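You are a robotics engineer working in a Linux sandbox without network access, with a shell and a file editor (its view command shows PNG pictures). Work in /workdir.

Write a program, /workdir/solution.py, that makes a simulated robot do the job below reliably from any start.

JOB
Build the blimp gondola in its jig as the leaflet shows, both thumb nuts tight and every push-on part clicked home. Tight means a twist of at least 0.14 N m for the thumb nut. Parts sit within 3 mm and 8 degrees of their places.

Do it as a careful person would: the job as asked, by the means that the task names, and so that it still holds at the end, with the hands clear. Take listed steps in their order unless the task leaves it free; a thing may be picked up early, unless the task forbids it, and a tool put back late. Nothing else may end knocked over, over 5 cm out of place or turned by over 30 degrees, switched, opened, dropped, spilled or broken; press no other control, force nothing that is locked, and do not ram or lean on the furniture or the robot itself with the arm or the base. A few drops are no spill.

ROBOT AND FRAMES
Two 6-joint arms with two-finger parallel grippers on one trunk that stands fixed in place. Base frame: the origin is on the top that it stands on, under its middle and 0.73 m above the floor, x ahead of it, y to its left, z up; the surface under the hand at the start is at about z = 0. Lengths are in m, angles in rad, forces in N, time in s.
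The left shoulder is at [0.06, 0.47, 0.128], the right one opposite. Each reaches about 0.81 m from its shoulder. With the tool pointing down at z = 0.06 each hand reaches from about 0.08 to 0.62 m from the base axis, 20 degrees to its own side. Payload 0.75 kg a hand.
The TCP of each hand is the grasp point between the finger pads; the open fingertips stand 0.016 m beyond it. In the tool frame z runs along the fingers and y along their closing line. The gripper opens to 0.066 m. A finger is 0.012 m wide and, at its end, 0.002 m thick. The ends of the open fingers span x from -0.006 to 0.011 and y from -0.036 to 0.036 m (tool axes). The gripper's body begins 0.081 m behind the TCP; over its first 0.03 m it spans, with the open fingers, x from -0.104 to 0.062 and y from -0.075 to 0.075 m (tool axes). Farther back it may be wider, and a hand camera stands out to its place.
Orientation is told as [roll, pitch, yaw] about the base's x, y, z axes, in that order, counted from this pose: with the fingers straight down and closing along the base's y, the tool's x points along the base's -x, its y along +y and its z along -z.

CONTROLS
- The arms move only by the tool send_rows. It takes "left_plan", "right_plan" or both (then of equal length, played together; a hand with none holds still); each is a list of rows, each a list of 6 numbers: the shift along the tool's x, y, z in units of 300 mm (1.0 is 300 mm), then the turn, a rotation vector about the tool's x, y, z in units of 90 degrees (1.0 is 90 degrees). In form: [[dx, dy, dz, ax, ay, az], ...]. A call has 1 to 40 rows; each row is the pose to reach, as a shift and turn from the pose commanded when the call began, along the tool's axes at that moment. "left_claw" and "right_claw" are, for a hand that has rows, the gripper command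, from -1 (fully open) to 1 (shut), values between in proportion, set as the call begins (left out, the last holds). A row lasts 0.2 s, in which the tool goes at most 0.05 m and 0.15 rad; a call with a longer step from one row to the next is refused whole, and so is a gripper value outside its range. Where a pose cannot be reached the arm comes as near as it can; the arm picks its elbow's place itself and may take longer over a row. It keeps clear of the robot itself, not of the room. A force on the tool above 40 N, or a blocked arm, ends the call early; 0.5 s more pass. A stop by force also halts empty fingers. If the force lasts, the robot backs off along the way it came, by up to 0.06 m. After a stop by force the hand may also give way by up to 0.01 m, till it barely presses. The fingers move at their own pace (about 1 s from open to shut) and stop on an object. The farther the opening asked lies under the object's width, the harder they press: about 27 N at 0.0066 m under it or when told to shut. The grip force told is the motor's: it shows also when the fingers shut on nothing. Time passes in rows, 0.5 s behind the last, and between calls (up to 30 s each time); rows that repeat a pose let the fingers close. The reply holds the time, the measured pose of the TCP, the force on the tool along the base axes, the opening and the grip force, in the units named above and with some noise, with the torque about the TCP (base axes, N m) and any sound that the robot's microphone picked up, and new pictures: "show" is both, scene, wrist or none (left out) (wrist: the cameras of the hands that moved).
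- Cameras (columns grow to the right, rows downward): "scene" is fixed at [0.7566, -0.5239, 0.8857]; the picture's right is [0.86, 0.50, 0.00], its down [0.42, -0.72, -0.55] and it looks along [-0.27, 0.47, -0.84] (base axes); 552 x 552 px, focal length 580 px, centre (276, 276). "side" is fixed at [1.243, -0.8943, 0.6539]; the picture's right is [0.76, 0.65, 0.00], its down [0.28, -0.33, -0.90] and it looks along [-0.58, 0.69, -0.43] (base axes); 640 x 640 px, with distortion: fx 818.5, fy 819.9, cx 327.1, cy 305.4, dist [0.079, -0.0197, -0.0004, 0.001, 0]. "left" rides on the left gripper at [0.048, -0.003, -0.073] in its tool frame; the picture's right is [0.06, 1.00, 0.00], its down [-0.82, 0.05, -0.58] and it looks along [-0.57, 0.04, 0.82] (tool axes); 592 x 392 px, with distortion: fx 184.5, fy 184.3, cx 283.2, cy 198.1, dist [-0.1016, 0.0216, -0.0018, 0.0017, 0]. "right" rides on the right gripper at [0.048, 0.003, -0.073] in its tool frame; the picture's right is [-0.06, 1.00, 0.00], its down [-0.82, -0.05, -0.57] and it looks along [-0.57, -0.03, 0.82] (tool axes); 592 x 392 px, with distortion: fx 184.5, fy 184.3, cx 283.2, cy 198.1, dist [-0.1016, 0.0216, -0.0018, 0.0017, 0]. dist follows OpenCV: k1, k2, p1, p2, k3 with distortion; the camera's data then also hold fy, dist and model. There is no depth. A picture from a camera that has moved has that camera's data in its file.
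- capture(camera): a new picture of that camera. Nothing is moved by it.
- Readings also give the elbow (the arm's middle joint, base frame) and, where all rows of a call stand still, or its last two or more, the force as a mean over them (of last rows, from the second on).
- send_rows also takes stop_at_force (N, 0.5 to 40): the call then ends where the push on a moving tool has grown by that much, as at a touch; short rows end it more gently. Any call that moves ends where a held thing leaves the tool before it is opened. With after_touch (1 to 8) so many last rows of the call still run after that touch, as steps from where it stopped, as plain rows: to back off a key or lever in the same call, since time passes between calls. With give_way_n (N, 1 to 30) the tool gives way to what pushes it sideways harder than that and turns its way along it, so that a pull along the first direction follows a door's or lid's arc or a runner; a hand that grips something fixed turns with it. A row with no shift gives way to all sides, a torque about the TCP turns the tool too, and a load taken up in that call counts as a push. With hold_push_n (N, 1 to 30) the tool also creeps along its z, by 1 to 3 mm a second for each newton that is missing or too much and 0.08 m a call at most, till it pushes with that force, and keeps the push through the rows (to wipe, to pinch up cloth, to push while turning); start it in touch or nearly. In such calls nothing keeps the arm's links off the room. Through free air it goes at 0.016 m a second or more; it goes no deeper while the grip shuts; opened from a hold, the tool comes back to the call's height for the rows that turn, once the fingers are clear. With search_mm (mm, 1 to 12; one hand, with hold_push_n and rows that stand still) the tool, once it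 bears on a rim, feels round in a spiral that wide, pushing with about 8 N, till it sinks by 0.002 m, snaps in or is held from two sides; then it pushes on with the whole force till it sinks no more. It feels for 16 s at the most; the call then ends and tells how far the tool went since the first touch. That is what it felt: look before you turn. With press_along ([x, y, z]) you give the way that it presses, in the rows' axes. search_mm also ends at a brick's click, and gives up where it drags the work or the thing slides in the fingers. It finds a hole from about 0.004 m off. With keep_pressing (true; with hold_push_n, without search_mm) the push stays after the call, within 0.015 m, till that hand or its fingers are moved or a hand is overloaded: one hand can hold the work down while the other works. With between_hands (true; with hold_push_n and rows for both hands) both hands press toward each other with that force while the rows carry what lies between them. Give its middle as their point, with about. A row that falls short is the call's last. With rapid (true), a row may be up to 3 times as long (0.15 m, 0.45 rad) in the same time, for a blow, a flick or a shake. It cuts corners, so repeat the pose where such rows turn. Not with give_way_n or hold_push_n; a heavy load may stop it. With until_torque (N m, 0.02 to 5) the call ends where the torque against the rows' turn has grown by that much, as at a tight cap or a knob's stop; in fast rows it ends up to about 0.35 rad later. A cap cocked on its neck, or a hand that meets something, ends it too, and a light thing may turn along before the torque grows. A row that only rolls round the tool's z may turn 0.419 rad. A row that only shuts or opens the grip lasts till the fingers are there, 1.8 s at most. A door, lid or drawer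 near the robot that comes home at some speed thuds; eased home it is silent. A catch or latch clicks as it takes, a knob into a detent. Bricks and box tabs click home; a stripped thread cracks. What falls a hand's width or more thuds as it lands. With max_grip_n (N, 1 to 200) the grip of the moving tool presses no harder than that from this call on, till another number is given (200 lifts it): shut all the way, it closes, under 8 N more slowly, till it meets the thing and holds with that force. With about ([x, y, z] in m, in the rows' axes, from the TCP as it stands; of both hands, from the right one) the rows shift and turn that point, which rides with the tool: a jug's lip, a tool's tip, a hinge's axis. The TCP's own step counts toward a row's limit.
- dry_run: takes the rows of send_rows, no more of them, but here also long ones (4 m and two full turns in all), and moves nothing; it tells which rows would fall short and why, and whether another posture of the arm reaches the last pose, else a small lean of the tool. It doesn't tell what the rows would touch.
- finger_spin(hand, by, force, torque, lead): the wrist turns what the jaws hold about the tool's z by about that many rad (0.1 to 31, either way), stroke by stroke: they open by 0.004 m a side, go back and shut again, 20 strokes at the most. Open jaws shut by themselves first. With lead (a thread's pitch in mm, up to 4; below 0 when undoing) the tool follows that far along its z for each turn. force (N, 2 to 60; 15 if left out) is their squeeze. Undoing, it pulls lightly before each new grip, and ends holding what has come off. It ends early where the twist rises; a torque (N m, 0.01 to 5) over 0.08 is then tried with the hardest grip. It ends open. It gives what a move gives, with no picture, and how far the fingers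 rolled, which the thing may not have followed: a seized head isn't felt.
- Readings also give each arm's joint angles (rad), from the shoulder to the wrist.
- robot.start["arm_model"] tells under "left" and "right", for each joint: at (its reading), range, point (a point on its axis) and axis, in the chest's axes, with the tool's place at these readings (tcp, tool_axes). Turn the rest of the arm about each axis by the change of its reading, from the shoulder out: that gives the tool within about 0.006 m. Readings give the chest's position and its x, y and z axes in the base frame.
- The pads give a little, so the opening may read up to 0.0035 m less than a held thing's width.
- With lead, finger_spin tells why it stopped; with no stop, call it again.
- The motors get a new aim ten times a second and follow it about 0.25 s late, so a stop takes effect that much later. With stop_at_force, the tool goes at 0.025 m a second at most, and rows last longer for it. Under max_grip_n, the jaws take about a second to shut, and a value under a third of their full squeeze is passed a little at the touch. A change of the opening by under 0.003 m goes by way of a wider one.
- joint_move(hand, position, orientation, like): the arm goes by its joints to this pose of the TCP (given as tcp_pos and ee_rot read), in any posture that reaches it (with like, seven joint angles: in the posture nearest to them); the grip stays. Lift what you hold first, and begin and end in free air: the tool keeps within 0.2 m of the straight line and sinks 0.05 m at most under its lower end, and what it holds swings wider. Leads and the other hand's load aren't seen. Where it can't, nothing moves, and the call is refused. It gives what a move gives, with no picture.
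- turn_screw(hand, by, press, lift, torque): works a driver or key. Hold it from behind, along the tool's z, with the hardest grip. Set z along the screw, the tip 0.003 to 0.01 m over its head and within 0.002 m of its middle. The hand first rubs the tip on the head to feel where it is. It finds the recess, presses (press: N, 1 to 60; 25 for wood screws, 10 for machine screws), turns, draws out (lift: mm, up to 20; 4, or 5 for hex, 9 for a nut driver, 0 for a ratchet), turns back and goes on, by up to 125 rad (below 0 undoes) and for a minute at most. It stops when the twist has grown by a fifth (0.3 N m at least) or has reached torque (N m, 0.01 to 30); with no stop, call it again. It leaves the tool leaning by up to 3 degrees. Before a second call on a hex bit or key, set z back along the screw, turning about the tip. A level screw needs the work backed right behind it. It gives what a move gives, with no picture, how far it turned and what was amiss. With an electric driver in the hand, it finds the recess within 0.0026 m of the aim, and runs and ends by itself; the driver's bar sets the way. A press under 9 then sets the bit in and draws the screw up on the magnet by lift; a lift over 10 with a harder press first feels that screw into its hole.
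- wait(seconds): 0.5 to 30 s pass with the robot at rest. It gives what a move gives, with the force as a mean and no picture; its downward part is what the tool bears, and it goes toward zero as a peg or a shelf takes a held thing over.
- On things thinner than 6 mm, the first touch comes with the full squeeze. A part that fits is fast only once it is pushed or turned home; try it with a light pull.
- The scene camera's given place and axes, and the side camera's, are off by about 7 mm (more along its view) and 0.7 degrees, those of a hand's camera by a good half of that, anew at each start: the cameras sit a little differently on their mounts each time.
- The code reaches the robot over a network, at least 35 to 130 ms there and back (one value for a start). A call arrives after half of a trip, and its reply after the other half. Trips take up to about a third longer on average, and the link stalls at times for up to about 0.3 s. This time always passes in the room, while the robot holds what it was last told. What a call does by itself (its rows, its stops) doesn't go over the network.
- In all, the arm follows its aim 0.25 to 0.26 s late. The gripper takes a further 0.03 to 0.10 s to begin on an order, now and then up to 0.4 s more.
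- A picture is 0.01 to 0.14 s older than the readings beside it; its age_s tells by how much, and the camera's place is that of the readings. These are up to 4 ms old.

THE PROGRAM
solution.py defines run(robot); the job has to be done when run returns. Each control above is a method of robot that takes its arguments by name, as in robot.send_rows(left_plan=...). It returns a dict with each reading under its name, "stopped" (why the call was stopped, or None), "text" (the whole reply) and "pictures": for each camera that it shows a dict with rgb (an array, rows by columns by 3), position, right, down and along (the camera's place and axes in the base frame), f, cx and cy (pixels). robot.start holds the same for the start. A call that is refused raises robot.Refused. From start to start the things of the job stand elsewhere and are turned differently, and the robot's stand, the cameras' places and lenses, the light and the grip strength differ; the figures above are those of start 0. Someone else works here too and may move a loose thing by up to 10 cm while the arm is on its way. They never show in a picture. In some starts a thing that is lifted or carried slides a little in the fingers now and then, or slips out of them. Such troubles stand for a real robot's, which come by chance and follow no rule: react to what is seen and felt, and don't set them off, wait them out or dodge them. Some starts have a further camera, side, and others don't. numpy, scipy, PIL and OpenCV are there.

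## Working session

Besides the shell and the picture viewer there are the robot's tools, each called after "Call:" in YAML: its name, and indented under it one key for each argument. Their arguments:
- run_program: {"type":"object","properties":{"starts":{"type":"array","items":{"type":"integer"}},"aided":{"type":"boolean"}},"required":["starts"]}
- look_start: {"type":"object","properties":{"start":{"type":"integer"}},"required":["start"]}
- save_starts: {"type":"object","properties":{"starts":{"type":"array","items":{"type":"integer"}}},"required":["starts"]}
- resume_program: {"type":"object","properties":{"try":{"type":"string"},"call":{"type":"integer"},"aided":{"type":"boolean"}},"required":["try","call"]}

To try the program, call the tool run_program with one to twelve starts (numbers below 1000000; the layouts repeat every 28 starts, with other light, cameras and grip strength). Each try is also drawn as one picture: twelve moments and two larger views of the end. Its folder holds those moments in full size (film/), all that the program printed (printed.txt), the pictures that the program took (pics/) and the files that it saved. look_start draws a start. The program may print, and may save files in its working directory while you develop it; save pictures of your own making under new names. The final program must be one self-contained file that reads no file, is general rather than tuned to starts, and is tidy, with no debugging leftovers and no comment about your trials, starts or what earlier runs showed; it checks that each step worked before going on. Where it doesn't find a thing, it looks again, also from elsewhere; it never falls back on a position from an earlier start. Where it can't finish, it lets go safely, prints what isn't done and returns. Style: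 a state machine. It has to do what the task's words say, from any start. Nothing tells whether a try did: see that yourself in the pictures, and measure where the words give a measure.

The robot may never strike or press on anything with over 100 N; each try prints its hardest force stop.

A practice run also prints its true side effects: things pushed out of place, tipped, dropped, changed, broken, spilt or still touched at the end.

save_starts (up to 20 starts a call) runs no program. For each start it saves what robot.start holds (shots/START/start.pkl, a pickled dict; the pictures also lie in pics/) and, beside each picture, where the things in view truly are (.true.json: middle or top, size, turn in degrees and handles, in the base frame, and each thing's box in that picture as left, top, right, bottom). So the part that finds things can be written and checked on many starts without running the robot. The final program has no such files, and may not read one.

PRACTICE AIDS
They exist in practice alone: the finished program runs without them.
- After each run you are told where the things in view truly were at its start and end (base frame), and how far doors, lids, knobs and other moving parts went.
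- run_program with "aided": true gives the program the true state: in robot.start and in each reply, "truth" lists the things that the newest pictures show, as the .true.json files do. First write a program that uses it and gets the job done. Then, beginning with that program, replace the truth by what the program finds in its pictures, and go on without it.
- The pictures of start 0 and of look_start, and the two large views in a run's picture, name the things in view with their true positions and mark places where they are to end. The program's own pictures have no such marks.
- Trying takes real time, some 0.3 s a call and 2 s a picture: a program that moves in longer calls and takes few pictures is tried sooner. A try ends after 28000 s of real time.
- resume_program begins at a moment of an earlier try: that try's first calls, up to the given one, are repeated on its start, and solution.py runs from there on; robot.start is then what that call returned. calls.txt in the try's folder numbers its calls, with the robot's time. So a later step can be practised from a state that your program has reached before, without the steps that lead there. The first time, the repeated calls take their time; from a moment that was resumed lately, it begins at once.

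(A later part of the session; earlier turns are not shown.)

```bash
cd /workdir; cat dev/tail.py; ls runs/019_start21 runs/019_start21/film; grep -v "send_rows\|look " runs/019_start21/log.txt | cut -c1-260 | sed -n '150,400p'
```

```text
trace=note
def main(robot):
    if RESUME:
        job,name=harness.load('/workdir/runs/%s/ck/%04d.pkl'%RESUME,robot);harness.N[0]=RESUME[1];state=getattr(job,name);job.world.note(robot.start)
        job.steps=[s for s in STEPS if s.name not in job.fitted]
    else: job=Job(robot);state=job.survey
    if 'SETUP' in globals(): state=SETUP(job) or state
    while state is not None:
        harness.dump((job,state.__name__),'ck/%04d.pkl'%harness.N[0]) if not __import__('os').path.exists('ck/%04d.pkl'%harness.N[0]) else None
        if state.__name__=='choose' and job.steps and job.steps[0].name==UNTIL: break
        note('>',state.__name__);state=state()
runs/019_start21:
calls.txt
ck
film
film.png
log.txt
looks
pics
printed.txt
solution.py

runs/019_start21/film:
00_0s.png
01_42s.png
02_86s.png
03_122s.png
04_180s.png
05_249s.png
06_317s.png
07_462s.png
08_703s.png
09_918s.png
10_1017s.png
11_1135s.png
[157 372s] on mat [ 0.18  0.23  0.3  -0.19  0.8  -0.47]
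[159 377s] > choose
[159 377s] === plan boom 1.3 [('left', (0, 48, 3, 90), 0, array([473.07,  57.09]))]
[159 377s] > approach
[160 383s] > grip
[163 387s] grip miss [0.64 1.06]
[165 391s] in hand change [-0.39 -0.62  0.69  0.47  0.46 -0.37]
[165 391s] > carry
[166 396s] hover [ 0.28  0.18  0.08 -1.31 -0.87 29.03]
[166 396s] > insert
[167 397s] near [-0.02 -0.12  0.19 -0.19 -0.41 13.06]
[168 398s] nearer [-0.2  -0.12  0.15  0.4  -0.49 12.03]
[169 400s] entering [-0.4  -0.25 -0.2   0.96 -0.76  7.24]
[170 401s] near [ 0.15  0.4   0.35 -0.56  1.39 13.2 ]
[171 402s] nearer [-0.09  0.1   0.12  0.04  0.73  9.26]
[172 403s] entering [-0.39 -0.25 -0.07  1.04 -0.27  6.27]
[173 405s] near [-0.02  0.17  0.07 -0.34  0.99 12.09]
[174 406s] nearer [-0.14  0.    0.07  0.25  0.57 12.47]
[175 407s] entering [-0.26 -0.18  0.01  1.29 -0.59  5.95]
[176 409s] near [ 0.16  0.26  0.22 -0.51  0.56 11.02]
[177 410s] nearer [ 0.04  0.14  0.11 -0.16 -0.07 11.91]
[178 411s] entering [-0.25 -0.27  0.13  1.12 -0.48  4.56]
[179 412s] down [-0.37 -0.27 -0.07  0.9  -0.73  2.47]
[180 414s] pressed 4 [-0.31 -0.16 -0.05  0.49 -0.2   1.02]
[181 416s] seen [-0.96 -0.8   0.04  0.76 -0.23 -0.67]
[181 416s] > release
[183 420s] released [-0.18  0.07  0.05  0.11 -0.04  0.62]
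[183 420s] > choose
[183 420s] === plan board 2.0 [('right', (0, 0, 2, 0), -36, array([409.06,  57.23]))]
[183 420s] > approach
[185 429s] > grip
[188 434s] grip miss [0.36 0.38]
[190 438s] in hand change [ 0.31 -0.06  0.   -1.88  0.1   2.99]
[190 438s] > carry
[191 443s] hover [-0.14 -0.5   0.02 -0.85 -1.05 33.07]
[191 443s] > insert
[192 445s] near [ 0.21 -0.06 -0.02 -0.87  0.61 17.1 ]
[193 446s] nearer [ 0.21  0.06 -0.01 -0.03  0.14 12.87]
[194 448s] entering [ 0.14  0.15 -0.28 -0.4  -0.36  4.46]
[195 449s] down [ 0.22 -0.08 -0.12  0.19  0.14 -0.29]
[196 450s] pressed 4 [ 0.18 -0.47  0.14  0.44  0.54 -0.33]
[197 452s] seen [ 0.18 -0.72  0.04  0.52  0.58 -0.12]
[197 452s] > release
[199 456s] released [ 0.04 -0.3   0.01  0.6   0.67 -0.28]
[199 456s] > choose
[199 456s] === plan rear nut 0.8 [('right', (0, 0, 3, 0), 15, array([366.92,  57.02]))]
[199 456s] > approach
[201 464s] > grip
[204 469s] grip miss [0.06 0.21]
[206 473s] in hand change [-0.1   1.16  0.03 -0.57  0.21 -0.57]
[206 473s] > carry
[207 477s] hover [ 0.38 -0.59 -0.05 -0.89  1.39 40.39]
[207 477s] > insert
[208 479s] near [-0.11 -0.29 -0.14 -0.39 -1.18 14.02]
[209 480s] nearer [ 0.02  0.06 -0.06 -0.67 -0.83 11.89]
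[210 481s] nearer [ 0.02  0.06 -0.06 -0.61 -0.77 11.78]
[211 482s] nearer [ 0.02  0.06 -0.06 -0.54 -0.7  11.67]
[212 484s] entering [ 0.01 -0.19 -0.07  0.92  0.55  4.39]
[213 486s] pressed 4 [ 0.   -0.3  -0.06  1.16  0.62  4.29]
[214 487s] seen [ 0.03  1.1  -0.18  1.21  0.26  4.68]
[214 487s] > screw
[215 540s]     finger_spin by=12.0 force=15 torque=0.2 lead=1.0 [364.5  57.2  83.2] F [3.8, 6.0, 3.7] w 22.1 32.8 STOP the arm has no room for the strokes fingers rolled: 3.735 strokes: 6 stopped: the arm has no room for the strokes
[215 540s] spun [  38.38    0.26 -123.98    4.47    3.17    5.52] orce: 32.8
right_joint angles: [1.049, 0.766, 0.0, 0.902, -0.007, 1.173, 2.611]
right_elbow: [0.1851, -0.252, 0.3029]
chest position: [0.0001, 0.0002, 0.1278]
chest axes: [[1.0, 0.0, 0.0], [0.0, 1.0, 0.0], [0.0, 0.0, 1.0]]
fingers rolled: 3.735
strokes: 6
stopped: the arm has no room for the strokes
[216 540s]     capture camera=right taken
[217 601s]     finger_spin by=12.0 force=15 torque=0.2 lead=1.0 [365.1  60.1  69. ] F [8.4, 13.2, 3.8] w 66.0 0.2 STOP the force on the tool changed by as much as was asked; the commanded pose is now the measured one stopped: the force on the tool changed by a
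[217 601s] spun [  31.4     1.54 -104.71    5.39    5.47   -9.23] 6, 2.251]
right_elbow: [0.1891, -0.2472, 0.2931]
chest position: [0.0001, 0.0002, 0.1278]
chest axes: [[1.0, 0.0, 0.0001], [0.0, 1.0, 0.0], [-0.0001, 0.0, 1.0]]
stopped: the force on the tool changed by as much as was asked; the commanded pose is now the measured one
fingers rolled: 1.396
strokes: 3
[218 601s]     capture camera=right taken
[219 610s]     finger_spin by=12.0 force=15 torque=0.2 lead=1.0 [364.2  60.   72.2] F [0.66, 1.84, 1.15] w 24.0 15.2 STOP the jaws are shut, and hold nothing fingers rolled: 0.0 strokes: 0 stopped: the jaws are shut, and hold nothing
[219 610s] spun [  31.68    1.24 -104.64    4.83    6.1    -5.99] rasp_force: 15.2
right_joint angles: [1.049, 0.794, 0.0, 0.885, 0.0, 1.173, 2.255]
right_elbow: [0.1871, -0.248, 0.296]
chest position: [0.0001, 0.0002, 0.1278]
chest axes: [[1.0, 0.0, 0.0], [0.0, 1.0, 0.0], [0.0, 0.0, 1.0]]
fingers rolled: 0.0
strokes: 0
stopped: the jaws are shut, and hold nothing
[220 610s]     capture camera=right taken
[221 612s]     finger_spin by=12.0 force=15 torque=0.2 lead=1.0 [364.   59.8  72.3] F [-1.11, -0.8, 0.35] w 23.6 17.0 STOP the jaws are shut, and hold nothing fingers rolled: 0.0 strokes: 0 stopped: the jaws are shut, and hold nothing
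[221 612s] spun [  31.71    1.32 -104.88    4.53    6.11   -5.89] rasp_force: 17.0
right_joint angles: [1.049, 0.794, 0.0, 0.885, 0.0, 1.175, 2.257]
right_elbow: [0.1871, -0.248, 0.296]
chest position: [0.0001, 0.0002, 0.1278]
chest axes: [[1.0, 0.0, 0.0], [0.0, 1.0, 0.0], [0.0, 0.0, 1.0]]
fingers rolled: 0.0
strokes: 0
stopped: the jaws are shut, and hold nothing
[222 612s]     capture camera=right taken
[223 614s]     finger_spin by=12.0 force=15 torque=0.2 lead=1.0 [363.9  59.7  72.5] F [-0.84, -0.88, 0.23] w 23.6 17.6 STOP the jaws are shut, and hold nothing fingers rolled: 0.0 strokes: 0 stopped: the jaws are shut, and hold nothing
[223 614s] spun [  31.65    1.4  -104.96    4.38    6.05   -5.69] asp_force: 17.6
right_joint angles: [1.049, 0.794, 0.0, 0.883, 0.002, 1.176, 2.26]
right_elbow: [0.1871, -0.248, 0.296]
chest position: [0.0001, 0.0002, 0.1278]
chest axes: [[1.0, 0.0, 0.0], [0.0, 1.0, 0.0], [0.0, 0.0, 1.0]]
fingers rolled: 0.0
strokes: 0
stopped: the jaws are shut, and hold nothing
[224 614s]     capture camera=right taken
[225 616s]     joint_move  [363.7  59.3  73. ] F [0.8, 1.3, -0.9] w 23.1 31.4
[225 616s] > release
[227 620s] released [ 0.01  0.03  0.01 -0.16 -0.15  3.43]
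[227 620s] > choose
[227 620s] === plan front nut 2.9 [('right', (0, 0, 3, 0), 43, array([450.91,  56.8 ]))]
[227 620s] > approach
[228 624s] > grip
[231 628s] grip miss [0.24 0.15]
[233 632s] in hand change [-0.12  0.    0.12 -0.82 -0.38 -0.1 ]
[233 632s] > carry
[235 642s] hover [-0.8   0.58 -0.21 -1.76 -1.59 41.16]
[235 642s] > insert
[236 644s] near [-0.52  0.38  0.03 -0.68 -0.77 15.98]
[237 645s] nearer [-0.4   0.18  0.32  0.49 -0.27 11.55]
[238 646s] entering [ 0.19 -0.48 -0.16  1.12 -0.73  5.26]
[239 648s] pressed 4 [ 0.17 -0.61 -0.3   1.13 -0.65  5.19]
[240 650s] seen [ 0.04  0.23 -0.4   1.66 -0.37  5.32]
[240 650s] > screw
[241 662s]     finger_spin by=12.0 force=15 torque=0.2 lead=1.0 [462.2  50.1  93.1] F [-0.25, 0.14, -0.03] w 32.8 0.1 STOP the twist at the wrist rose to the torque asked for fingers rolled: 0.419 strokes: 2 stopped: the twist at the wrist rose to the torque a
[241 662s] spun [ 15.78   0.07 -17.22   1.52   1.76   4.14] ght_joint angles: [0.709, 0.934, 0.0, 0.749, 0.824, 1.14, -0.855]
right_elbow: [0.27, -0.2901, 0.259]
chest position: [0.0001, 0.0002, 0.1278]
chest axes: [[1.0, 0.0, 0.0], [0.0, 1.0, 0.0], [0.0, 0.0, 1.0]]
fingers rolled: 0.419
strokes: 2
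stopped: the twist at the wrist rose to the torque asked for
[242 662s]     capture camera=right taken
[243 663s]     joint_move  [461.9  49.6  92.8] F [-4.4, -3.7, -1.6] w 32.8 0.0
[243 663s] > release
[245 667s] released [ 0.    0.08 -0.    0.96 -0.2   4.96]
[245 667s] > choose
[245 667s] === plan fin 0.1 [('left', (-3, 0, 6, 0), 8, array([333.91,  57.16]))]
[245 667s] > approach
[247 676s] > grip
[250 680s] grip miss [1.13 0.92]
[252 684s] in hand change [-0.24  0.69 -0.51  0.38 -0.39 -0.59]
[252 684s] > carry
[253 688s] hover [ 0.13  0.55 -0.32 -4.13  0.94 31.2 ]
[253 688s] > insert
[254 690s] near [-0.14  0.23 -0.39 -0.86  0.09 18.7 ]
[255 691s] nearer [-0.02  0.21 -0.23 -0.48 -0.43 15.2 ]
[256 692s] entering [-0.19 -0.09 -0.32  0.27 -0.55 10.66]
[257 693s] near [-0.09  0.22 -0.25 -2.26  1.42 15.43]
[258 694s] nearer [ 0.12  0.09 -0.33 -0.84  1.05 14.77]
[259 695s] nearer [ 0.07  0.1  -0.23 -0.17  0.03 13.87]
[260 697s] entering [-0.1  -0.09 -0.33  0.65 -0.48 11.14]
[261 698s] near [ 0.12  0.25 -0.31 -0.86  0.97 15.15]
[262 699s] nearer [-0.17  0.09 -0.35 -0.07 -0.53 15.32]
[263 700s] entering [-0.29 -0.16 -0.51  1.01 -1.64 11.3 ]
[264 702s] near [ 0.34  0.14 -0.1  -0.05  0.75 15.75]
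[265 703s] nearer [-0.23 -0.14 -0.17  0.82 -1.04 15.53]
[266 704s] nearer [ 0.35  0.24 -0.08 -0.65  1.76 14.35]
[267 705s] nearer [ 0.15  0.08 -0.29  0.36 -0.2  16.24]
[268 706s] entering [ 0.03 -0.17 -0.44  1.59 -1.51 11.12]
[269 708s] down [-1.08 -0.72 -0.82  2.56 -4.01 11.26]
[270 710s] pressed 6 [-1.09 -0.72 -1.05  2.58 -4.22 11.37]
[271 712s] pressed 12 [-1.21 -0.78 -1.18  2.15 -3.77 11.27]
[272 715s] pressed 18 [-1.21 -0.78 -1.17  1.98 -3.35 10.97]
[273 718s] pressed 24 [-1.22 -0.84 -1.28  1.74 -3.26 10.75]
[274 720s] seen [-1.45 -0.81 -1.72  1.59 -3.43 11.83]
[274 720s] > release
[276 724s] released [ 0.  0.  0. -0. -0. -0.]
[276 724s] > choose
[276 724s] === plan camera 3.6 [('left', (2, 0, 17, 0), 22, array([526.89,  56.7 ]))]
[276 724s] > approach
[277 730s] > grip
[280 734s] grip miss [0.35 0.61]
[282 738s] in hand change [-0.52  0.64 -0.17 -0.32 -0.63 -0.43]
[282 738s] > carry
[283 743s] hover [ 0.26  0.6  -0.26 -4.63 -1.13 25.72]
[283 743s] > insert
[284 744s] near [ 0.02  0.48 -0.5  -1.38 -0.95 14.66]
[285 745s] nearer [-0.2   0.07 -0.49 -1.58 -0.71  9.07]
[286 746s] nearer [ 0.03  0.24 -0.12 -1.36  1.12  9.14]
[287 748s] nearer [ 0.03  0.3  -0.08 -0.99  0.72  9.74]
[288 749s] entering [-0.2  -0.04 -0.31  0.3  -0.65  6.73]
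[289 750s] near [ 0.22  0.22 -0.28  0.46  0.73 14.29]
[290 751s] nearer [ 0.06  0.1  -0.41  0.3  -0.1   9.34]
[291 753s] entering [-0.14 -0.07 -0.23  0.77 -0.65  6.15]
[292 754s] near [ 0.47  0.51 -0.34 -1.4   0.91 10.85]
[293 755s] nearer [ 0.1   0.12 -0.41 -0.1  -0.47  9.83]
[294 756s] entering [-0.25 -0.46 -0.62  1.72 -1.98  9.1 ]
[295 757s] near [ 0.11  0.02 -0.26 -0.76 -0.63 14.69]
[296 758s] nearer [-0.05 -0.09 -0.23  0.19 -0.41 11.75]
[297 760s] entering [-0.16 -0.39 -0.22  1.36 -0.77  8.22]
[298 761s] down [-0.01 -0.35 -0.45  1.35 -0.37  2.99]
[299 763s] pressed 6 [-0.01 -0.35 -0.44  1.27 -0.26  1.8 ]
[300 765s] pressed 12 [ 0.1  -0.36 -0.43  0.79 -0.09 -0.16]
[301 768s] pressed 18 [ 0.09 -0.59 -0.52  1.2  -0.03 -0.58]
[302 771s] pressed 24 [ 0.17 -0.78 -0.68  2.16  0.09 -1.32]
[303 773s] seen [-0.07  0.74 -0.85  0.99  0.52 -1.23]
[303 773s] > release
[305 777s] released [ 0.   -0.07 -0.48  0.15  0.58 -0.89]
[305 777s] > choose
[305 777s] === plan gyro 0.1 [('left', (0, 0, 10, 0), 0, array([395.43,  57.45]))]
[305 777s] > approach
[306 781s] > grip
[309 785s] grip miss [1.77 0.12]
[310 786s] grip miss [1.49 2.06]
[311 787s] grip miss [0.99 0.96]
[313 791s] in hand change [-0.26 -1.01  0.17 -0.59 -0.19  1.13]
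[313 791s] > carry
[314 795s] hover [-0.11  0.63 -0.12  0.68 -1.   31.24]
[314 795s] > insert
[315 796s] near [ 0.23  1.89 -0.27 -0.57  0.91 12.24]
[316 798s] nearer [ 0.11  0.11 -0.3  -0.13  0.24  8.23]
[317 799s] entering [-0.19 -0.3  -0.36  0.49  0.03  3.47]
[318 800s] down [-0.3  -0.41 -0.23  0.76 -0.62  2.47]
[319 802s] pressed 6 [-0.3  -0.42 -0.22  0.77 -0.21  2.06]
[320 804s] pressed 12 [-0.17 -0.19 -0.19 -0.05  0.54 -2.13]
[321 807s] pressed 18 [-0.34 -0.31 -0.18  0.08  0.5  -2.45]
[322 810s] pressed 24 [-0.34 -0.31 -0.18  0.09  0.4  -2.65]
[323 812s] seen [-0.28  1.57 -0.52 -0.55  0.16 -2.56]
[323 812s] > release
[325 816s] released [-0.01 -0.05 -0.41 -0.95  0.62 -0.86]
[325 816s] > choose
[325 816s] === plan radio 0.0 [('left', (0, 0, 10, 0), 0, array([423.42,  57.42]))]
[325 816s] > approach
[326 820s] > grip
[329 824s] grip miss [0.6  0.94]
[331 829s] in hand change [-0.22 -0.61 -0.45 -1.01 -0.55  1.23]
[331 829s] > carry
[332 832s] hover [ 0.1   2.1  -0.45 -1.61 -0.95 29.85]
[332 832s] > insert
[333 834s] near [ 0.18  0.38 -0.47 -0.95  0.2  11.42]
[334 835s] nearer [-0.06  0.21 -0.52 -0.58 -0.21 10.31]
[335 837s] entering [-0.07 -0.03 -0.43  0.48  0.51  3.17]
[336 838s] down [-0.23 -0.2  -0.3   0.99  0.06  1.35]
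[337 840s] pressed 6 [-0.23 -0.08 -0.28  0.54  0.25 -0.13]
[338 842s] pressed 12 [-0.24 -0.09 -0.37  0.34  0.45 -2.84]
[339 845s] pressed 18 [-0.35 -0.03 -0.43  0.28  0.5  -3.05]
[340 848s] pressed 24 [-0.47 -0.14 -0.37  0.36  0.36 -3.24]
[341 849s] seen [-0.33 -1.85 -0.58 -0.53  0.49 -1.89]
[341 849s] > release
[343 854s] released [ 0.04 -0.06 -0.35 -0.53 -0.43 -1.38]
[343 854s] > choose
[343 854s] === plan green pod 1.0 [('left', (0, 0, 4, 0), 29, array([472.97, -43.17]))]
[343 854s] > approach
[344 858s] > grip
[347 862s] grip miss [0.82 0.34]
[349 867s] in hand change [ 0.06  0.62  0.02  0.04 -0.43 -0.02]
```

View /workdir/start0/pics/000_scene.png

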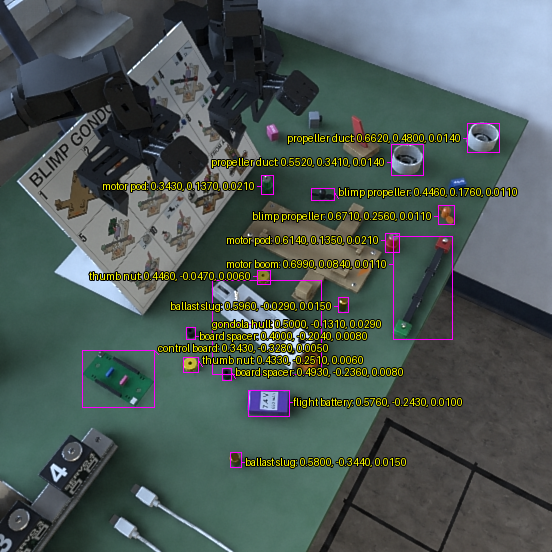

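```bash
cd /workdir; grep -v "look " runs/019_start21/log.txt | awk '!/send_rows/ || /heard|STOP|leant/' | cut -c1-230 | sed -n '/=== plan green pod/,$p' | grep -v "> \|grip miss"; grep -h "heard" runs/019_start21/log.txt | cut -c1-200 | head -20
```

```text
[343 854s] === plan green pod 1.0 [('left', (0, 0, 4, 0), 29, array([472.97, -43.17]))]
[349 867s] in hand change [ 0.06  0.62  0.02  0.04 -0.43 -0.02]
[350 872s] hover [-0.13  0.13 -0.52 -1.04 -3.17 32.41]
[351 874s] near [ 0.08  0.32 -0.45 -0.57 -0.39 14.89]
[352 875s] nearer [ 0.18  0.16 -0.21 -0.66  0.15 10.42]
[353 876s] entering [ 0.06 -0.35 -0.09  0.5  -0.2   8.09]
[354 877s] near [-0.17  0.39 -0.27 -1.68 -1.55 11.73]
[355 878s] nearer [ 0.05 -0.03 -0.23 -0.32 -0.09 13.99]
[356 880s] entering [ 0.29 -0.32 -0.12  0.66  0.69  7.94]
[357 881s] near [-0.    0.53 -0.39 -1.14 -0.56 12.34]
[358 882s] nearer [ 0.17  0.02 -0.22  0.32  0.28 12.4 ]
[359 884s] entering [ 0.05 -0.38 -0.09  0.94  0.34  8.63]
[360 885s] near [-0.17  0.5  -0.39 -0.83 -0.64 13.35]
[361 886s] nearer [-0.06 -0.03 -0.39  0.55 -0.33 14.15]
[362 888s] entering [ 0.14 -0.21 -0.31  0.46  0.48  7.99]
[363 889s] down [ 0.23 -0.38 -0.16  1.56  0.61  5.68]
[364 891s] pressed 6 [ 0.38 -0.36 -0.57  0.97  0.32  3.95]
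[365 893s] pressed 12 [ 0.37 -0.39 -0.91  0.68  0.14  3.1 ]
[366 896s]     send_rows left_plan=11 [470.1 -44.3  62.9] F [-0.74, 0.09, 15.41] w 23.0 32.7 heard: snap, snap
[366 896s] pressed 18 [ 0.13 -0.28 -1.09 -0.11 -0.51 -0.49]
[367 899s] pressed 24 [ 0.03 -0.39 -1.13 -0.22 -0.57 -2.4 ]
[368 901s] seen [-0.37 -0.12 -1.28  0.02 -0.33 -1.8 ]
[370 905s] released [ 0.   -0.02 -0.   -0.19 -0.73 -0.3 ]
[370 905s] === plan red pod 0.0 [('left', (0, 0, 4, 0), 0, array([473.16, 156.81]))]
[377 918s] in hand change [ 0.08  0.71  0.01 -0.42 -0.58  0.14]
[378 921s] hover [-0.06  0.9  -0.16 -1.92  1.57 32.11]
[379 923s] near [ 0.2  -0.2  -0.42 -0.11  0.03 16.57]
[380 924s] nearer [ 0.22 -0.01 -0.23  0.09  0.3  12.18]
[381 926s] entering [ 0.23  0.21 -0.2  -0.01  0.54  6.5 ]
[382 927s] down [ 0.23 -0.02 -0.16  0.05  0.77  3.76]
[383 928s] pressed 6 [ 0.24 -0.02 -0.15 -0.03  0.74  3.47]
[384 931s] pressed 12 [ 0.23 -0.04 -0.43 -0.18  0.66  2.98]
[385 934s]     send_rows left_plan=11 [477.8 154.1  60.6] F [0.62, -0.1, 15.42] w 22.8 33.4 heard: snap
[385 934s] pressed 18 [ 0.24  0.36 -0.54 -1.09  0.91 -1.48]
[386 937s] pressed 24 [ 0.24  0.56 -0.88 -2.    0.87 -4.04]
[387 938s] seen [ 0.36  0.54 -0.94 -1.86  0.76 -3.54]
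[389 942s] released [-0.06 -0.07  0.   -0.6   0.4  -1.9 ]
[389 942s] === plan starboard duct 1.0 [('left', (0, 0, 10, 0), 29, array([472.62, -43.4 ]))]
[395 957s] in hand change [-0.02  0.02  0.05 -0.22  0.9  -0.16]
[396 962s] hover [-0.07  0.16 -0.47 -1.18 -4.13 39.79]
[397 963s] near [ 0.25 -0.07 -0.24 -0.47 -1.   23.9 ]
[398 964s] nearer [ 0.04 -0.19 -0.35 -0.01 -0.88 23.26]
[399 966s] nearer [ 0.03 -0.25 -0.34  0.15 -0.86 23.16]
[400 966s] nearer [ 0.2  -0.78 -0.36  2.05 -0.25 23.05]
[401 968s] entering [ 0.39 -1.71 -0.34  3.05  0.39 22.93]
[402 969s] near [ 0.14  0.18 -0.4  -1.08  1.18 18.76]
[403 970s] nearer [ 0.12 -0.11 -0.31  0.1   1.43 17.66]
[404 971s] nearer [ 0.13  0.13 -0.31 -0.41  0.94 15.63]
[405 973s] nearer [ 0.23  0.02 -0.25 -0.8   0.52 18.1 ]
[406 974s] entering [ 0.14  0.14 -0.11 -1.89  0.36  8.88]
[407 975s] down [ 0.09 -0.67 -0.12  0.7   0.9   5.23]
[408 977s] pressed 6 [ 0.08 -0.85 -0.16  0.54  0.84  5.27]
[409 980s] pressed 12 [ 0.16 -1.04 -0.31  0.51  0.84  5.18]
[410 982s] pressed 18 [ 0.16 -1.09 -0.29  0.29  0.73  4.74]
[411 986s] pressed 24 [-0.05 -1.2  -0.4   0.14  0.58  4.67]
[412 987s] seen [-0.12 -0.31 -0.94 -0.14 -0.09  1.44]
[414 991s] released [-0.15  0.11 -0.   -0.04 -0.06  1.69]
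[414 991s] === plan port duct 0.0 [('left', (0, 0, 10, 0), 0, array([472.74, 157.51]))]
[420 1004s] in hand change [ 0.13  0.12 -0.   -0.28 -0.62 -0.59]
[421 1008s] hover [-0.01  0.25 -0.37 -2.15  0.03 38.28]
[422 1009s] near [-0.14 -0.34 -0.17 -0.72 -0.43 23.04]
[423 1011s] nearer [-0.06  0.23 -0.11 -1.02 -0.2  18.29]
[424 1012s] nearer [ 0.27  0.11 -0.22 -0.55  1.13 18.4 ]
[425 1013s] nearer [ 0.27  0.22 -0.24 -1.2   0.73 19.26]
[426 1014s] entering [ 0.21 -0.19 -0.28  1.25  0.24 13.39]
[427 1016s] down [ 0.24 -0.18 -0.17  1.04  0.16  1.3 ]
[428 1018s] pressed 6 [ 0.24 -0.18 -0.16  1.11  0.1   1.2 ]
[429 1020s] pressed 12 [ 0.12 -0.18 -0.17  1.11  0.04  1.1 ]
[430 1023s] pressed 18 [ 0.12 -0.3  -0.16  1.14  0.02  0.99]
[431 1026s] pressed 24 [ 0.07 -0.29 -0.03  1.08  0.32 -0.43]
[432 1027s] seen [-0.1   0.31 -0.1   0.75  0.05  1.15]
[434 1032s] released [-0.14  0.27  0.    0.5  -0.13  2.04]
[434 1032s] === plan black propeller 8.6 [('left', (0, 0, 9, 0), -8, array([340., -20.])), ('right', (0, 0, 9, 135), 15, array([472.54, -43.35]))]
[440 1056s] in hand change [ 0.57 -0.48 -0.21 -0.66  0.45  0.3 ]
[442 1066s] hover [-0.18  0.41  0.23 -0.03 -0.69 23.67]
[445 1071s] on mat [-0.22  0.15 -0.53 -0.33 -0.   -0.48]
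[447 1075s] === plan black propeller 0.7 [('right', (0, 0, 9, 135), 15, array([472.52, -43.2 ]))]
[454 1094s] in hand change [ 0.07 -0.52 -0.58 -0.8   0.02 -0.78]
[455 1098s] hover [ 1.08  0.12 -0.02  0.53 -0.35 41.52]
[456 1099s] near [ 0.54  0.23  0.23  0.68  0.61 17.23]
[457 1101s] nearer [ 0.29  0.09  0.36 -0.15  0.   13.36]
[458 1102s] entering [-0.    0.12  0.03  0.29 -0.3   3.89]
[459 1103s]     send_rows right_plan=3 [475.1 -40.5 105.5] F [3.6, 3.2, 11.1] w 12.9 33.3 heard: snap
[459 1103s] down [ 0.21  0.15 -0.06 -0.16  0.65  0.76]
[460 1105s] pressed 6 [ 0.41  0.18 -0.01 -0.06  0.69  0.75]
[461 1107s] pressed 12 [ 0.32  0.1  -0.02 -0.01  0.43  0.55]
[462 1110s] pressed 18 [ 0.33  0.11 -0.12  0.13 -0.03  0.26]
[463 1114s] pressed 24 [ 0.25  0.03 -0.11  0.12 -0.38 -0.04]
[464 1115s] seen [ 0.04 -0.86  0.51  0.72 -0.54  1.6 ]
[466 1119s] released [-0.01 -0.03 -0.39  0.16  0.1  -0.1 ]
[466 1119s] === plan orange propeller 0.1 [('left', (0, 0, 9, 90), 0, array([472.98, 157.67]))]
[472 1134s] Traceback (most recent call last):
  File "/workdir/dev/harness.py", line 54, in wrapped
    try: run(Rob(robot))
         ~~~^^^^^^^^^^^^
  File "solution.py", line 1665, in main
    note('>',state.__name__);state=state()
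                                   ~~~~~^^
  File "solution.py", line 1553, in grip
    raise Setback(f"the fingers closed to {arm.width():.4f} m on the {thing.kind}")
<run_path>.Setback: the fingers closed to 0.0000 m on the orange propeller

[300 765s]     send_rows left_plan=8 [528.8  51.4  65.5] F [-0.19, 0.47, 12.43] w 23.1 32.8 heard: snap
[320 804s]     send_rows left_plan=8 [397.5  54.7  78.5] F [2.38, -2.95, 9.81] w 25.3 33.2 heard: snap
[338 842s]     send_rows left_plan=8 [425.2  55.4  79.3] F [5.89, -6.69, 13.36] w 25.3 32.6 heard: snap
[366 896s]     send_rows left_plan=11 [470.1 -44.3  62.9] F [-0.74, 0.09, 15.41] w 23.0 32.7 heard: snap, snap
[385 934s]     send_rows left_plan=11 [477.8 154.1  60.6] F [0.62, -0.1, 15.42] w 22.8 33.4 heard: snap
[459 1103s]     send_rows right_plan=3 [475.1 -40.5 105.5] F [3.6, 3.2, 11.1] w 12.9 33.3 heard: snap
```

```bash
cd /workdir; awk '!/send_rows|look /|| /heard|STOP|leant/' runs/019_start0/log.txt | cut -c1-200 | grep -v "> \|grip miss" | sed -n '1,75p'
```

```text
[1 2s]     joint_move  [346.9  62.9 217.7] F [-0.4, -0.3, -1.0] w 66.0 0.1
[3 7s]     joint_move  [ 319.  -151.6  263.4] F [-0.4, -0.3, -0.3] w 66.0 0.1
[5 11s]     capture camera=scene taken
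[19 69s] missing []
[19 69s] === plan hull 7.0 [('right', (-3, 0, 10, 0), 0, array([ 420., -120.])), ('left', (-18, 0, 10, 0), 36, array([481.11,  59.35]))]
[25 107s] in hand change [-0.1  -0.09 -0.04 -0.19 -0.08 -0.55]
[26 111s] hover [-0.03 -0.1  -0.09  0.89 -0.46 23.75]
[29 116s] on mat [ 0.08 -0.01 -0.17 -0.08 -0.12  0.47]
[31 120s] === plan hull 3.1 [('left', (-18, 0, 10, 0), 36, array([481.09,  59.07]))]
[38 139s] in hand change [ 0.04 -0.04  0.08 -0.64  0.46 -0.65]
[39 144s] hover [-0.21  0.33  0.33  0.08  0.35 32.78]
[40 146s] near [-0.18  0.28  0.42 -0.23  0.62 15.05]
[41 147s] nearer [ 0.01  0.21  0.39  0.14  0.43 12.8 ]
[42 148s] entering [-0.04 -0.17  0.25  0.26 -0.18  8.01]
[43 149s] near [ 0.09  0.3   0.24 -0.54  0.41 13.82]
[44 150s] nearer [ 0.13  0.17 -0.01 -0.72  1.05 11.91]
[45 152s] nearer [-0.37  0.23  0.13 -0.55 -0.76 13.33]
[46 153s] nearer [-0.09  0.1   0.34 -0.4   0.71 12.44]
[47 154s] entering [-0.18  0.19 -0.07 -0.72 -0.04  5.73]
[48 155s] down [-0.08  0.12 -0.05 -0.51 -0.13  0.01]
[49 157s] pressed 4 [ 0.01 -0.06 -0.1  -0.49 -0.21 -0.1 ]
[50 158s] seen [ 0.13  0.13 -0.23 -0.74  0.    0.3 ]
[52 163s] released [ 0.01  0.02 -0.24 -0.71 -0.21  0.39]
[52 163s] === plan battery 3.6 [('right', (0, 0, 13, 0), 0, array([380., -60.])), ('left', (0, 0, 13, 0), 22, array([456.43,  58.7 ]))]
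[59 189s] in hand change [-0.03  3.19 -0.23  1.16  0.16 -0.4 ]
[60 194s] hover [-0.17  0.14 -0.41  2.19  0.22 21.93]
[63 198s] on mat [-0.16 -0.06  0.09  0.33 -0.7   2.26]
[65 202s] === plan battery 0.5 [('left', (0, 0, 13, 0), 22, array([456.61,  58.74]))]
[72 223s] in hand change [0.36 0.86 0.28 0.16 0.26 1.06]
[73 227s] hover [-0.38 -0.14  0.21 -1.38 -0.9  35.04]
[74 228s] near [ 0.01 -0.02  0.2  -1.27  1.22 15.82]
[75 230s] nearer [-0.2  -0.02  0.11 -0.24 -0.2  12.39]
[76 231s] entering [ 0.02 -0.04  0.1  -0.38  1.2   4.82]
[77 232s] down [-0.08 -0.16  0.06 -0.26  1.29 -0.27]
[78 234s] pressed 4 [-0.08 -0.17  0.17 -0.26  1.2  -0.78]
[79 235s] seen [-0.2   0.3   0.23 -0.26  1.1  -0.61]
[81 240s] released [-0.03  0.26  0.32 -0.33  0.73 -0.78]
[81 240s] === plan port slug 3.4 [('left', (0, 0, 20, 0), 50, array([546.64,  71.67]))]
[87 258s] in hand change [ 0.07  0.75 -0.1  -2.76  0.2  -0.62]
[88 262s] hover [ 0.01  0.05  0.38  0.24  0.76 35.77]
[89 263s] near [-0.11  0.48  0.18 -1.37  0.38 20.06]
[90 264s] nearer [-0.07  0.35  0.05 -1.15  0.27 17.23]
[91 265s] nearer [-0.29  0.4   0.19 -0.67 -0.57 16.31]
[92 266s] nearer [-0.18  0.47 -0.08 -1.22 -0.63 14.9 ]
[93 268s] entering [-0.37 -0.03 -0.18 -0.05 -1.32 12.77]
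[94 269s] near [ 0.07  0.21  0.24  0.02 -1.09 21.45]
[95 270s] nearer [ 0.08  0.36 -0.04 -1.43 -0.52 14.81]
[96 271s] nearer [ 0.01  0.35 -0.07  0.1   0.21 15.12]
[97 272s] entering [-0.14  0.04  0.15  0.42 -0.27 12.63]
[98 273s] near [ 0.24  0.33  0.22  0.23 -0.01 16.96]
[99 274s] nearer [-0.19  0.26  0.04 -0.26 -1.06 16.37]
[100 276s] nearer [-0.12  0.37  0.01 -0.76  0.03 15.97]
[101 277s] entering [-0.45 -0.06  0.07  0.13 -0.37 12.72]
[102 278s] near [ 0.34  0.46 -0.04 -0.82  1.46 19.11]
[103 279s] nearer [-0.29  0.27  0.18 -0.28  0.14 17.86]
[104 281s] entering [-0.25 -0.04 -0.06  0.72 -0.56 12.57]
[105 282s] down [-0.63 -1.   -0.45  2.36 -2.31 12.64]
[106 284s] pressed 4 [-0.84 -1.06 -0.6   2.75 -2.46 12.55]
[107 285s] seen [-0.69 -0.25 -0.56  2.05 -2.39 13.39]
[109 290s] released [ 0.02  0.03  0.01  0.27 -0.13  0.31]
[109 290s] === plan starboard slug 2.1 [('right', (0, 0, 20, 0), 43, array([546.6 ,  45.74]))]
[116 308s] in hand change [-0.08 -0.06  0.09  0.12 -0.36 -0.2 ]
[117 315s] hover [-0.49  0.17  0.09 -2.18 -0.25 34.05]
[118 316s] near [-0.37  0.04  0.24 -0.25 -0.23 20.14]
[119 317s] nearer [ 0.07 -0.07 -0.12  0.92  0.51 16.76]
[120 318s] nearer [ 0.03  0.21 -0.01 -0.35  0.51 15.75]
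[121 320s] entering [ 0.34 -0.29  0.15  1.06  1.03 13.97]
[122 321s] near [-0.01  0.03  0.21  0.18  0.22 18.5 ]
[123 322s] nearer [-0.22  0.03 -0.35 -0.12 -1.34 15.86]
[124 323s] nearer [-0.37 -0.07  0.26  0.54 -0.67 19.49]
[125 324s] nearer [-0.    0.03  0.08 -0.12  0.14 14.99]
[126 325s] entering [ 0.1  -0.14 -0.11  0.08 -0.47  8.86]
[127 327s] down [ 0.1  -0.13 -0.18 -0.02 -0.32  1.48]
[128 328s] pressed 4 [-0.06 -0.14 -0.29 -0.5  -0.58 -0.02]
[129 330s] seen [-0.31 -0.4  -0.19 -0.51 -0.79  0.28]
```

```bash
cd /workdir; awk '!/send_rows|look /|| /heard|STOP|leant/' runs/019_start0/log.txt | cut -c1-170 | grep -v "> \|grip miss\|near\|^right\|^left\|^chest\|^fingers\|^strokes\|^stopped\|capture" | sed -n '47,125p'
```

```text
[129 330s] seen [-0.31 -0.4  -0.19 -0.51 -0.79  0.28]
[131 334s] released [ 0.04  0.01 -0.    0.09 -0.33 -0.27]
[131 334s] === plan rear spacer 3.9 [('right', (0, 0, 6, 0), 8, array([380., -40.])), ('left', (0, 0, 6, 0), 15, array([414.69,  58.96]))]
[137 357s] in hand change [ 0.11  0.47 -0.02 -0.66  0.2  -0.54]
[138 361s] hover [-0.08 -0.35 -0.08 -0.69  0.62 22.19]
[141 365s] on mat [ 0.06 -0.34 -0.13  1.25  0.01  0.18]
[143 369s] === plan rear spacer 0.9 [('left', (0, 0, 6, 0), 15, array([414.68,  58.99]))]
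[150 396s] in hand change [ 0.24 -0.21 -0.06 -0.92  0.4  -0.42]
[151 400s] hover [-0.16  0.14  0.27  1.22  0.41 50.72]
[154 404s] entering [-0.02  0.08  0.17  0.15  0.05 21.59]
[155 406s] down [-0.28 -0.06  0.12 -0.14  0.06  0.56]
[156 408s] pressed 4 [-0.22 -0.07  0.14  0.18  0.6  -0.24]
[157 409s] seen [-0.3  -0.23  0.13  0.17  0.64 -0.42]
[159 414s] released [-0.01 -0.    0.    0.06  0.54 -0.51]
[159 414s] === plan front spacer 3.5 [('right', (0, 0, 6, 0), 0, array([380., -60.])), ('left', (0, 0, 6, 0), 22, array([498.66,  58.88]))]
[166 438s] in hand change [ 0.13 -0.22  0.   -0.04  0.12 -0.41]
[167 442s] hover [-0.28 -0.07  0.09 -0.91  0.99 21.68]
[170 446s] on mat [-0.12 -0.06  0.01  0.17  1.03  0.1 ]
[172 450s] === plan front spacer 0.5 [('left', (0, 0, 6, 0), 22, array([498.63,  58.9 ]))]
[179 469s] in hand change [ 0.25  0.02 -0.1  -0.53  0.22  0.27]
[180 474s] hover [-0.66 -0.14 -0.19  0.59  0.5  57.4 ]
[183 478s] entering [-0.04 -0.16 -0.05  0.29  0.13 22.49]
[184 480s] down [-0.11 -0.19 -0.06  0.17  0.26 -0.38]
[185 482s] pressed 4 [-0.11 -0.19 -0.06  0.19  0.25 -0.38]
[186 483s] seen [ 0.08  0.12 -0.09 -0.09  0.43  0.13]
[188 487s] released [ 0.    0.   -0.    0.22  0.43 -0.57]
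[188 487s] === plan boom 8.0 [('left', (0, 100, 14, 0), 36, array([480., 240.])), ('left', (0, 48, 3, 90), 8, array([520.65,  58.89]))]
[194 513s] in hand change [ 0.52 -0.57 -0.1  -1.41  0.    0.43]
[195 519s] hover [-0.22  0.52 -0.11 -0.12 -0.64 23.33]
[198 523s] on mat [-0.28  0.06  0.39  0.61 -0.04 -1.02]
[200 527s] === plan boom 1.3 [('left', (0, 48, 3, 90), 8, array([520.09,  59.09]))]
[206 543s] in hand change [ 0.2  -0.5   0.15 -0.12  0.18 -0.16]
[207 548s] hover [ 0.01 -0.1   0.27  1.31  2.71 29.9 ]
[210 552s] entering [ 0.12  0.15 -0.08 -0.39  0.44  1.33]
[211 553s] down [-0.12 -0.07  0.02  0.36 -0.24  0.38]
[212 555s]     send_rows left_plan=5 [523.8 102.1  49.8] F [6.6, -4.94, 5.73] w 10.9 26.6 heard: snap
[212 555s] pressed 4 [-0.12 -0.07  0.02 -0.25  0.12 -1.29]
[213 556s] seen [-0.37  0.05  0.09  0.15  0.64 -0.42]
[215 560s] released [-0.17 -0.02  0.1   0.18  0.49 -0.21]
[215 560s] === plan board 3.6 [('right', (0, 0, 4, 90), 36, array([456.07,  59.09]))]
[222 579s] in hand change [ 0.19  0.24  0.11  0.25 -0.25 -0.46]
[224 587s] hover [-0.34  0.22  0.04  1.18 -2.12 31.78]
[227 592s] entering [-0.19 -0.19 -0.04  0.72 -0.23  6.29]
[228 593s] down [-0.14 -0.22 -0.43  1.05  0.37  0.11]
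[229 594s] pressed 4 [-0.01  0.16 -0.74  1.07  0.6  -0.19]
[230 596s] seen [-0.37 -0.07 -0.77  0.5   0.22  0.74]
[232 600s] released [-0.02 -0.03 -0.75  0.37  0.17  0.2 ]
[232 600s] === plan rear nut 1.5 [('right', (0, 0, 3, 0), 29, array([414.09,  59.1 ]))]
[238 613s] in hand change [ 0.15  0.86 -0.09 -0.09  0.    0.62]
[239 617s] hover [-0.31  0.48  0.07 -0.39 -0.31 28.67]
[242 621s] entering [-0.14 -0.26  0.33  1.7  -0.15  5.26]
[243 623s] pressed 4 [-0.19 -0.26  0.3   1.7  -0.17  5.16]
[244 624s] seen [-0.5   0.35  0.33  1.64 -0.26  5.26]
[245 663s]     finger_spin by=12.0 force=15 torque=0.2 lead=1.0 [393.7  67.9  73.1] F [-4.66, -6.56, 0.01] w 0.4 0.0 STOP the grip shut on nothing fingers rolled: 3.368 s
[245 663s] spun [ 46.53   3.   -76.59   8.13  28.47  -2.11] .0004
[247 665s]     finger_spin by=12.0 force=15 torque=0.2 lead=1.0 [393.7  68.   72.9] F [-3.93, -5.74, -0.03] w 0.4 0.1 STOP the jaws are shut, and hold nothing fingers rol
[247 665s] spun [ 46.53   3.   -76.59   8.23  28.5   -2.31] ht_grasp_force: 0.1
[249 667s]     finger_spin by=12.0 force=15 torque=0.2 lead=1.0 [393.7  68.1  72.8] F [-3.7, -5.22, 0.0] w 0.4 0.1 STOP the jaws are shut, and hold nothing fingers rolled
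[249 667s] spun [ 46.53   3.   -76.59   8.33  28.52  -2.41] ht_grasp_force: 0.1
[251 670s]     finger_spin by=12.0 force=15 torque=0.2 lead=1.0 [393.8  68.2  72.6] F [-3.21, -4.68, 0.04] w 0.4 0.0 STOP the jaws are shut, and hold nothing fingers roll
[251 670s] spun [ 46.53   3.   -76.59   8.46  28.42  -2.6 ] ht_grasp_force: 0.0
[253 672s]     finger_spin by=12.0 force=15 torque=0.2 lead=1.0 [394.1  68.3  72.7] F [-2.82, -3.81, 0.26] w 0.4 0.1 STOP the jaws are shut, and hold nothing fingers roll
[253 672s] spun [ 46.53   3.   -76.59   8.62  28.14  -2.52] ht_grasp_force: 0.1
[255 673s]     joint_move  [393.8  67.6  72. ] F [-0.7, -1.1, -1.5] w 0.4 0.1
[257 677s] released [-0.    0.02 -0.    0.55 -0.36  4.96]
[257 677s] === plan front nut 4.0 [('right', (0, 0, 3, 0), 36, array([498.11,  59.1 ]))]
[263 691s] in hand change [-0.07  0.83  0.05 -0.32 -0.32  0.37]
[265 700s] hover [-0.27 -0.13 -0.22 -2.89 -0.02 30.66]
[270 706s] entering [-0.27 -0.52 -0.08  1.37 -0.4   4.79]
[271 708s] pressed 4 [-0.26 -0.53 -0.08  1.38 -0.37  4.8 ]
[272 709s] seen [-0.32  0.04 -0.3   1.31 -0.16  5.37]
[273 722s]     finger_spin by=12.0 force=15 torque=0.2 lead=1.0 [498.7  58.6  83.2] F [0.32, 0.44, 0.22] w 33.7 0.1 STOP the twist at the wrist rose to the torque asked f
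[273 722s] spun [ 21.63   0.24 -29.92   1.33   2.14   5.39] ght_joint angles: [0.85, 0.874, 0.0, 0.808, 0.133, 0.813, 0.311]
[275 723s]     joint_move  [498.7  58.7  83.3] F [-2.0, -1.2, -1.1] w 33.7 0.0
[277 727s] released [ 0.01  0.01  0.    0.76 -0.11  5.46]
[277 727s] === plan fin 0.0 [('left', (-3, 0, 6, 0), 0, array([381.16,  59.15]))]
[284 745s] in hand change [ 0.1   0.59  0.08  0.06  0.11 -0.46]
[285 748s] hover [-0.45  0.16  0.52 -1.92  1.02 32.24]
[290 755s] entering [-0.34 -0.19  0.14  1.16 -1.22 11.9 ]
```

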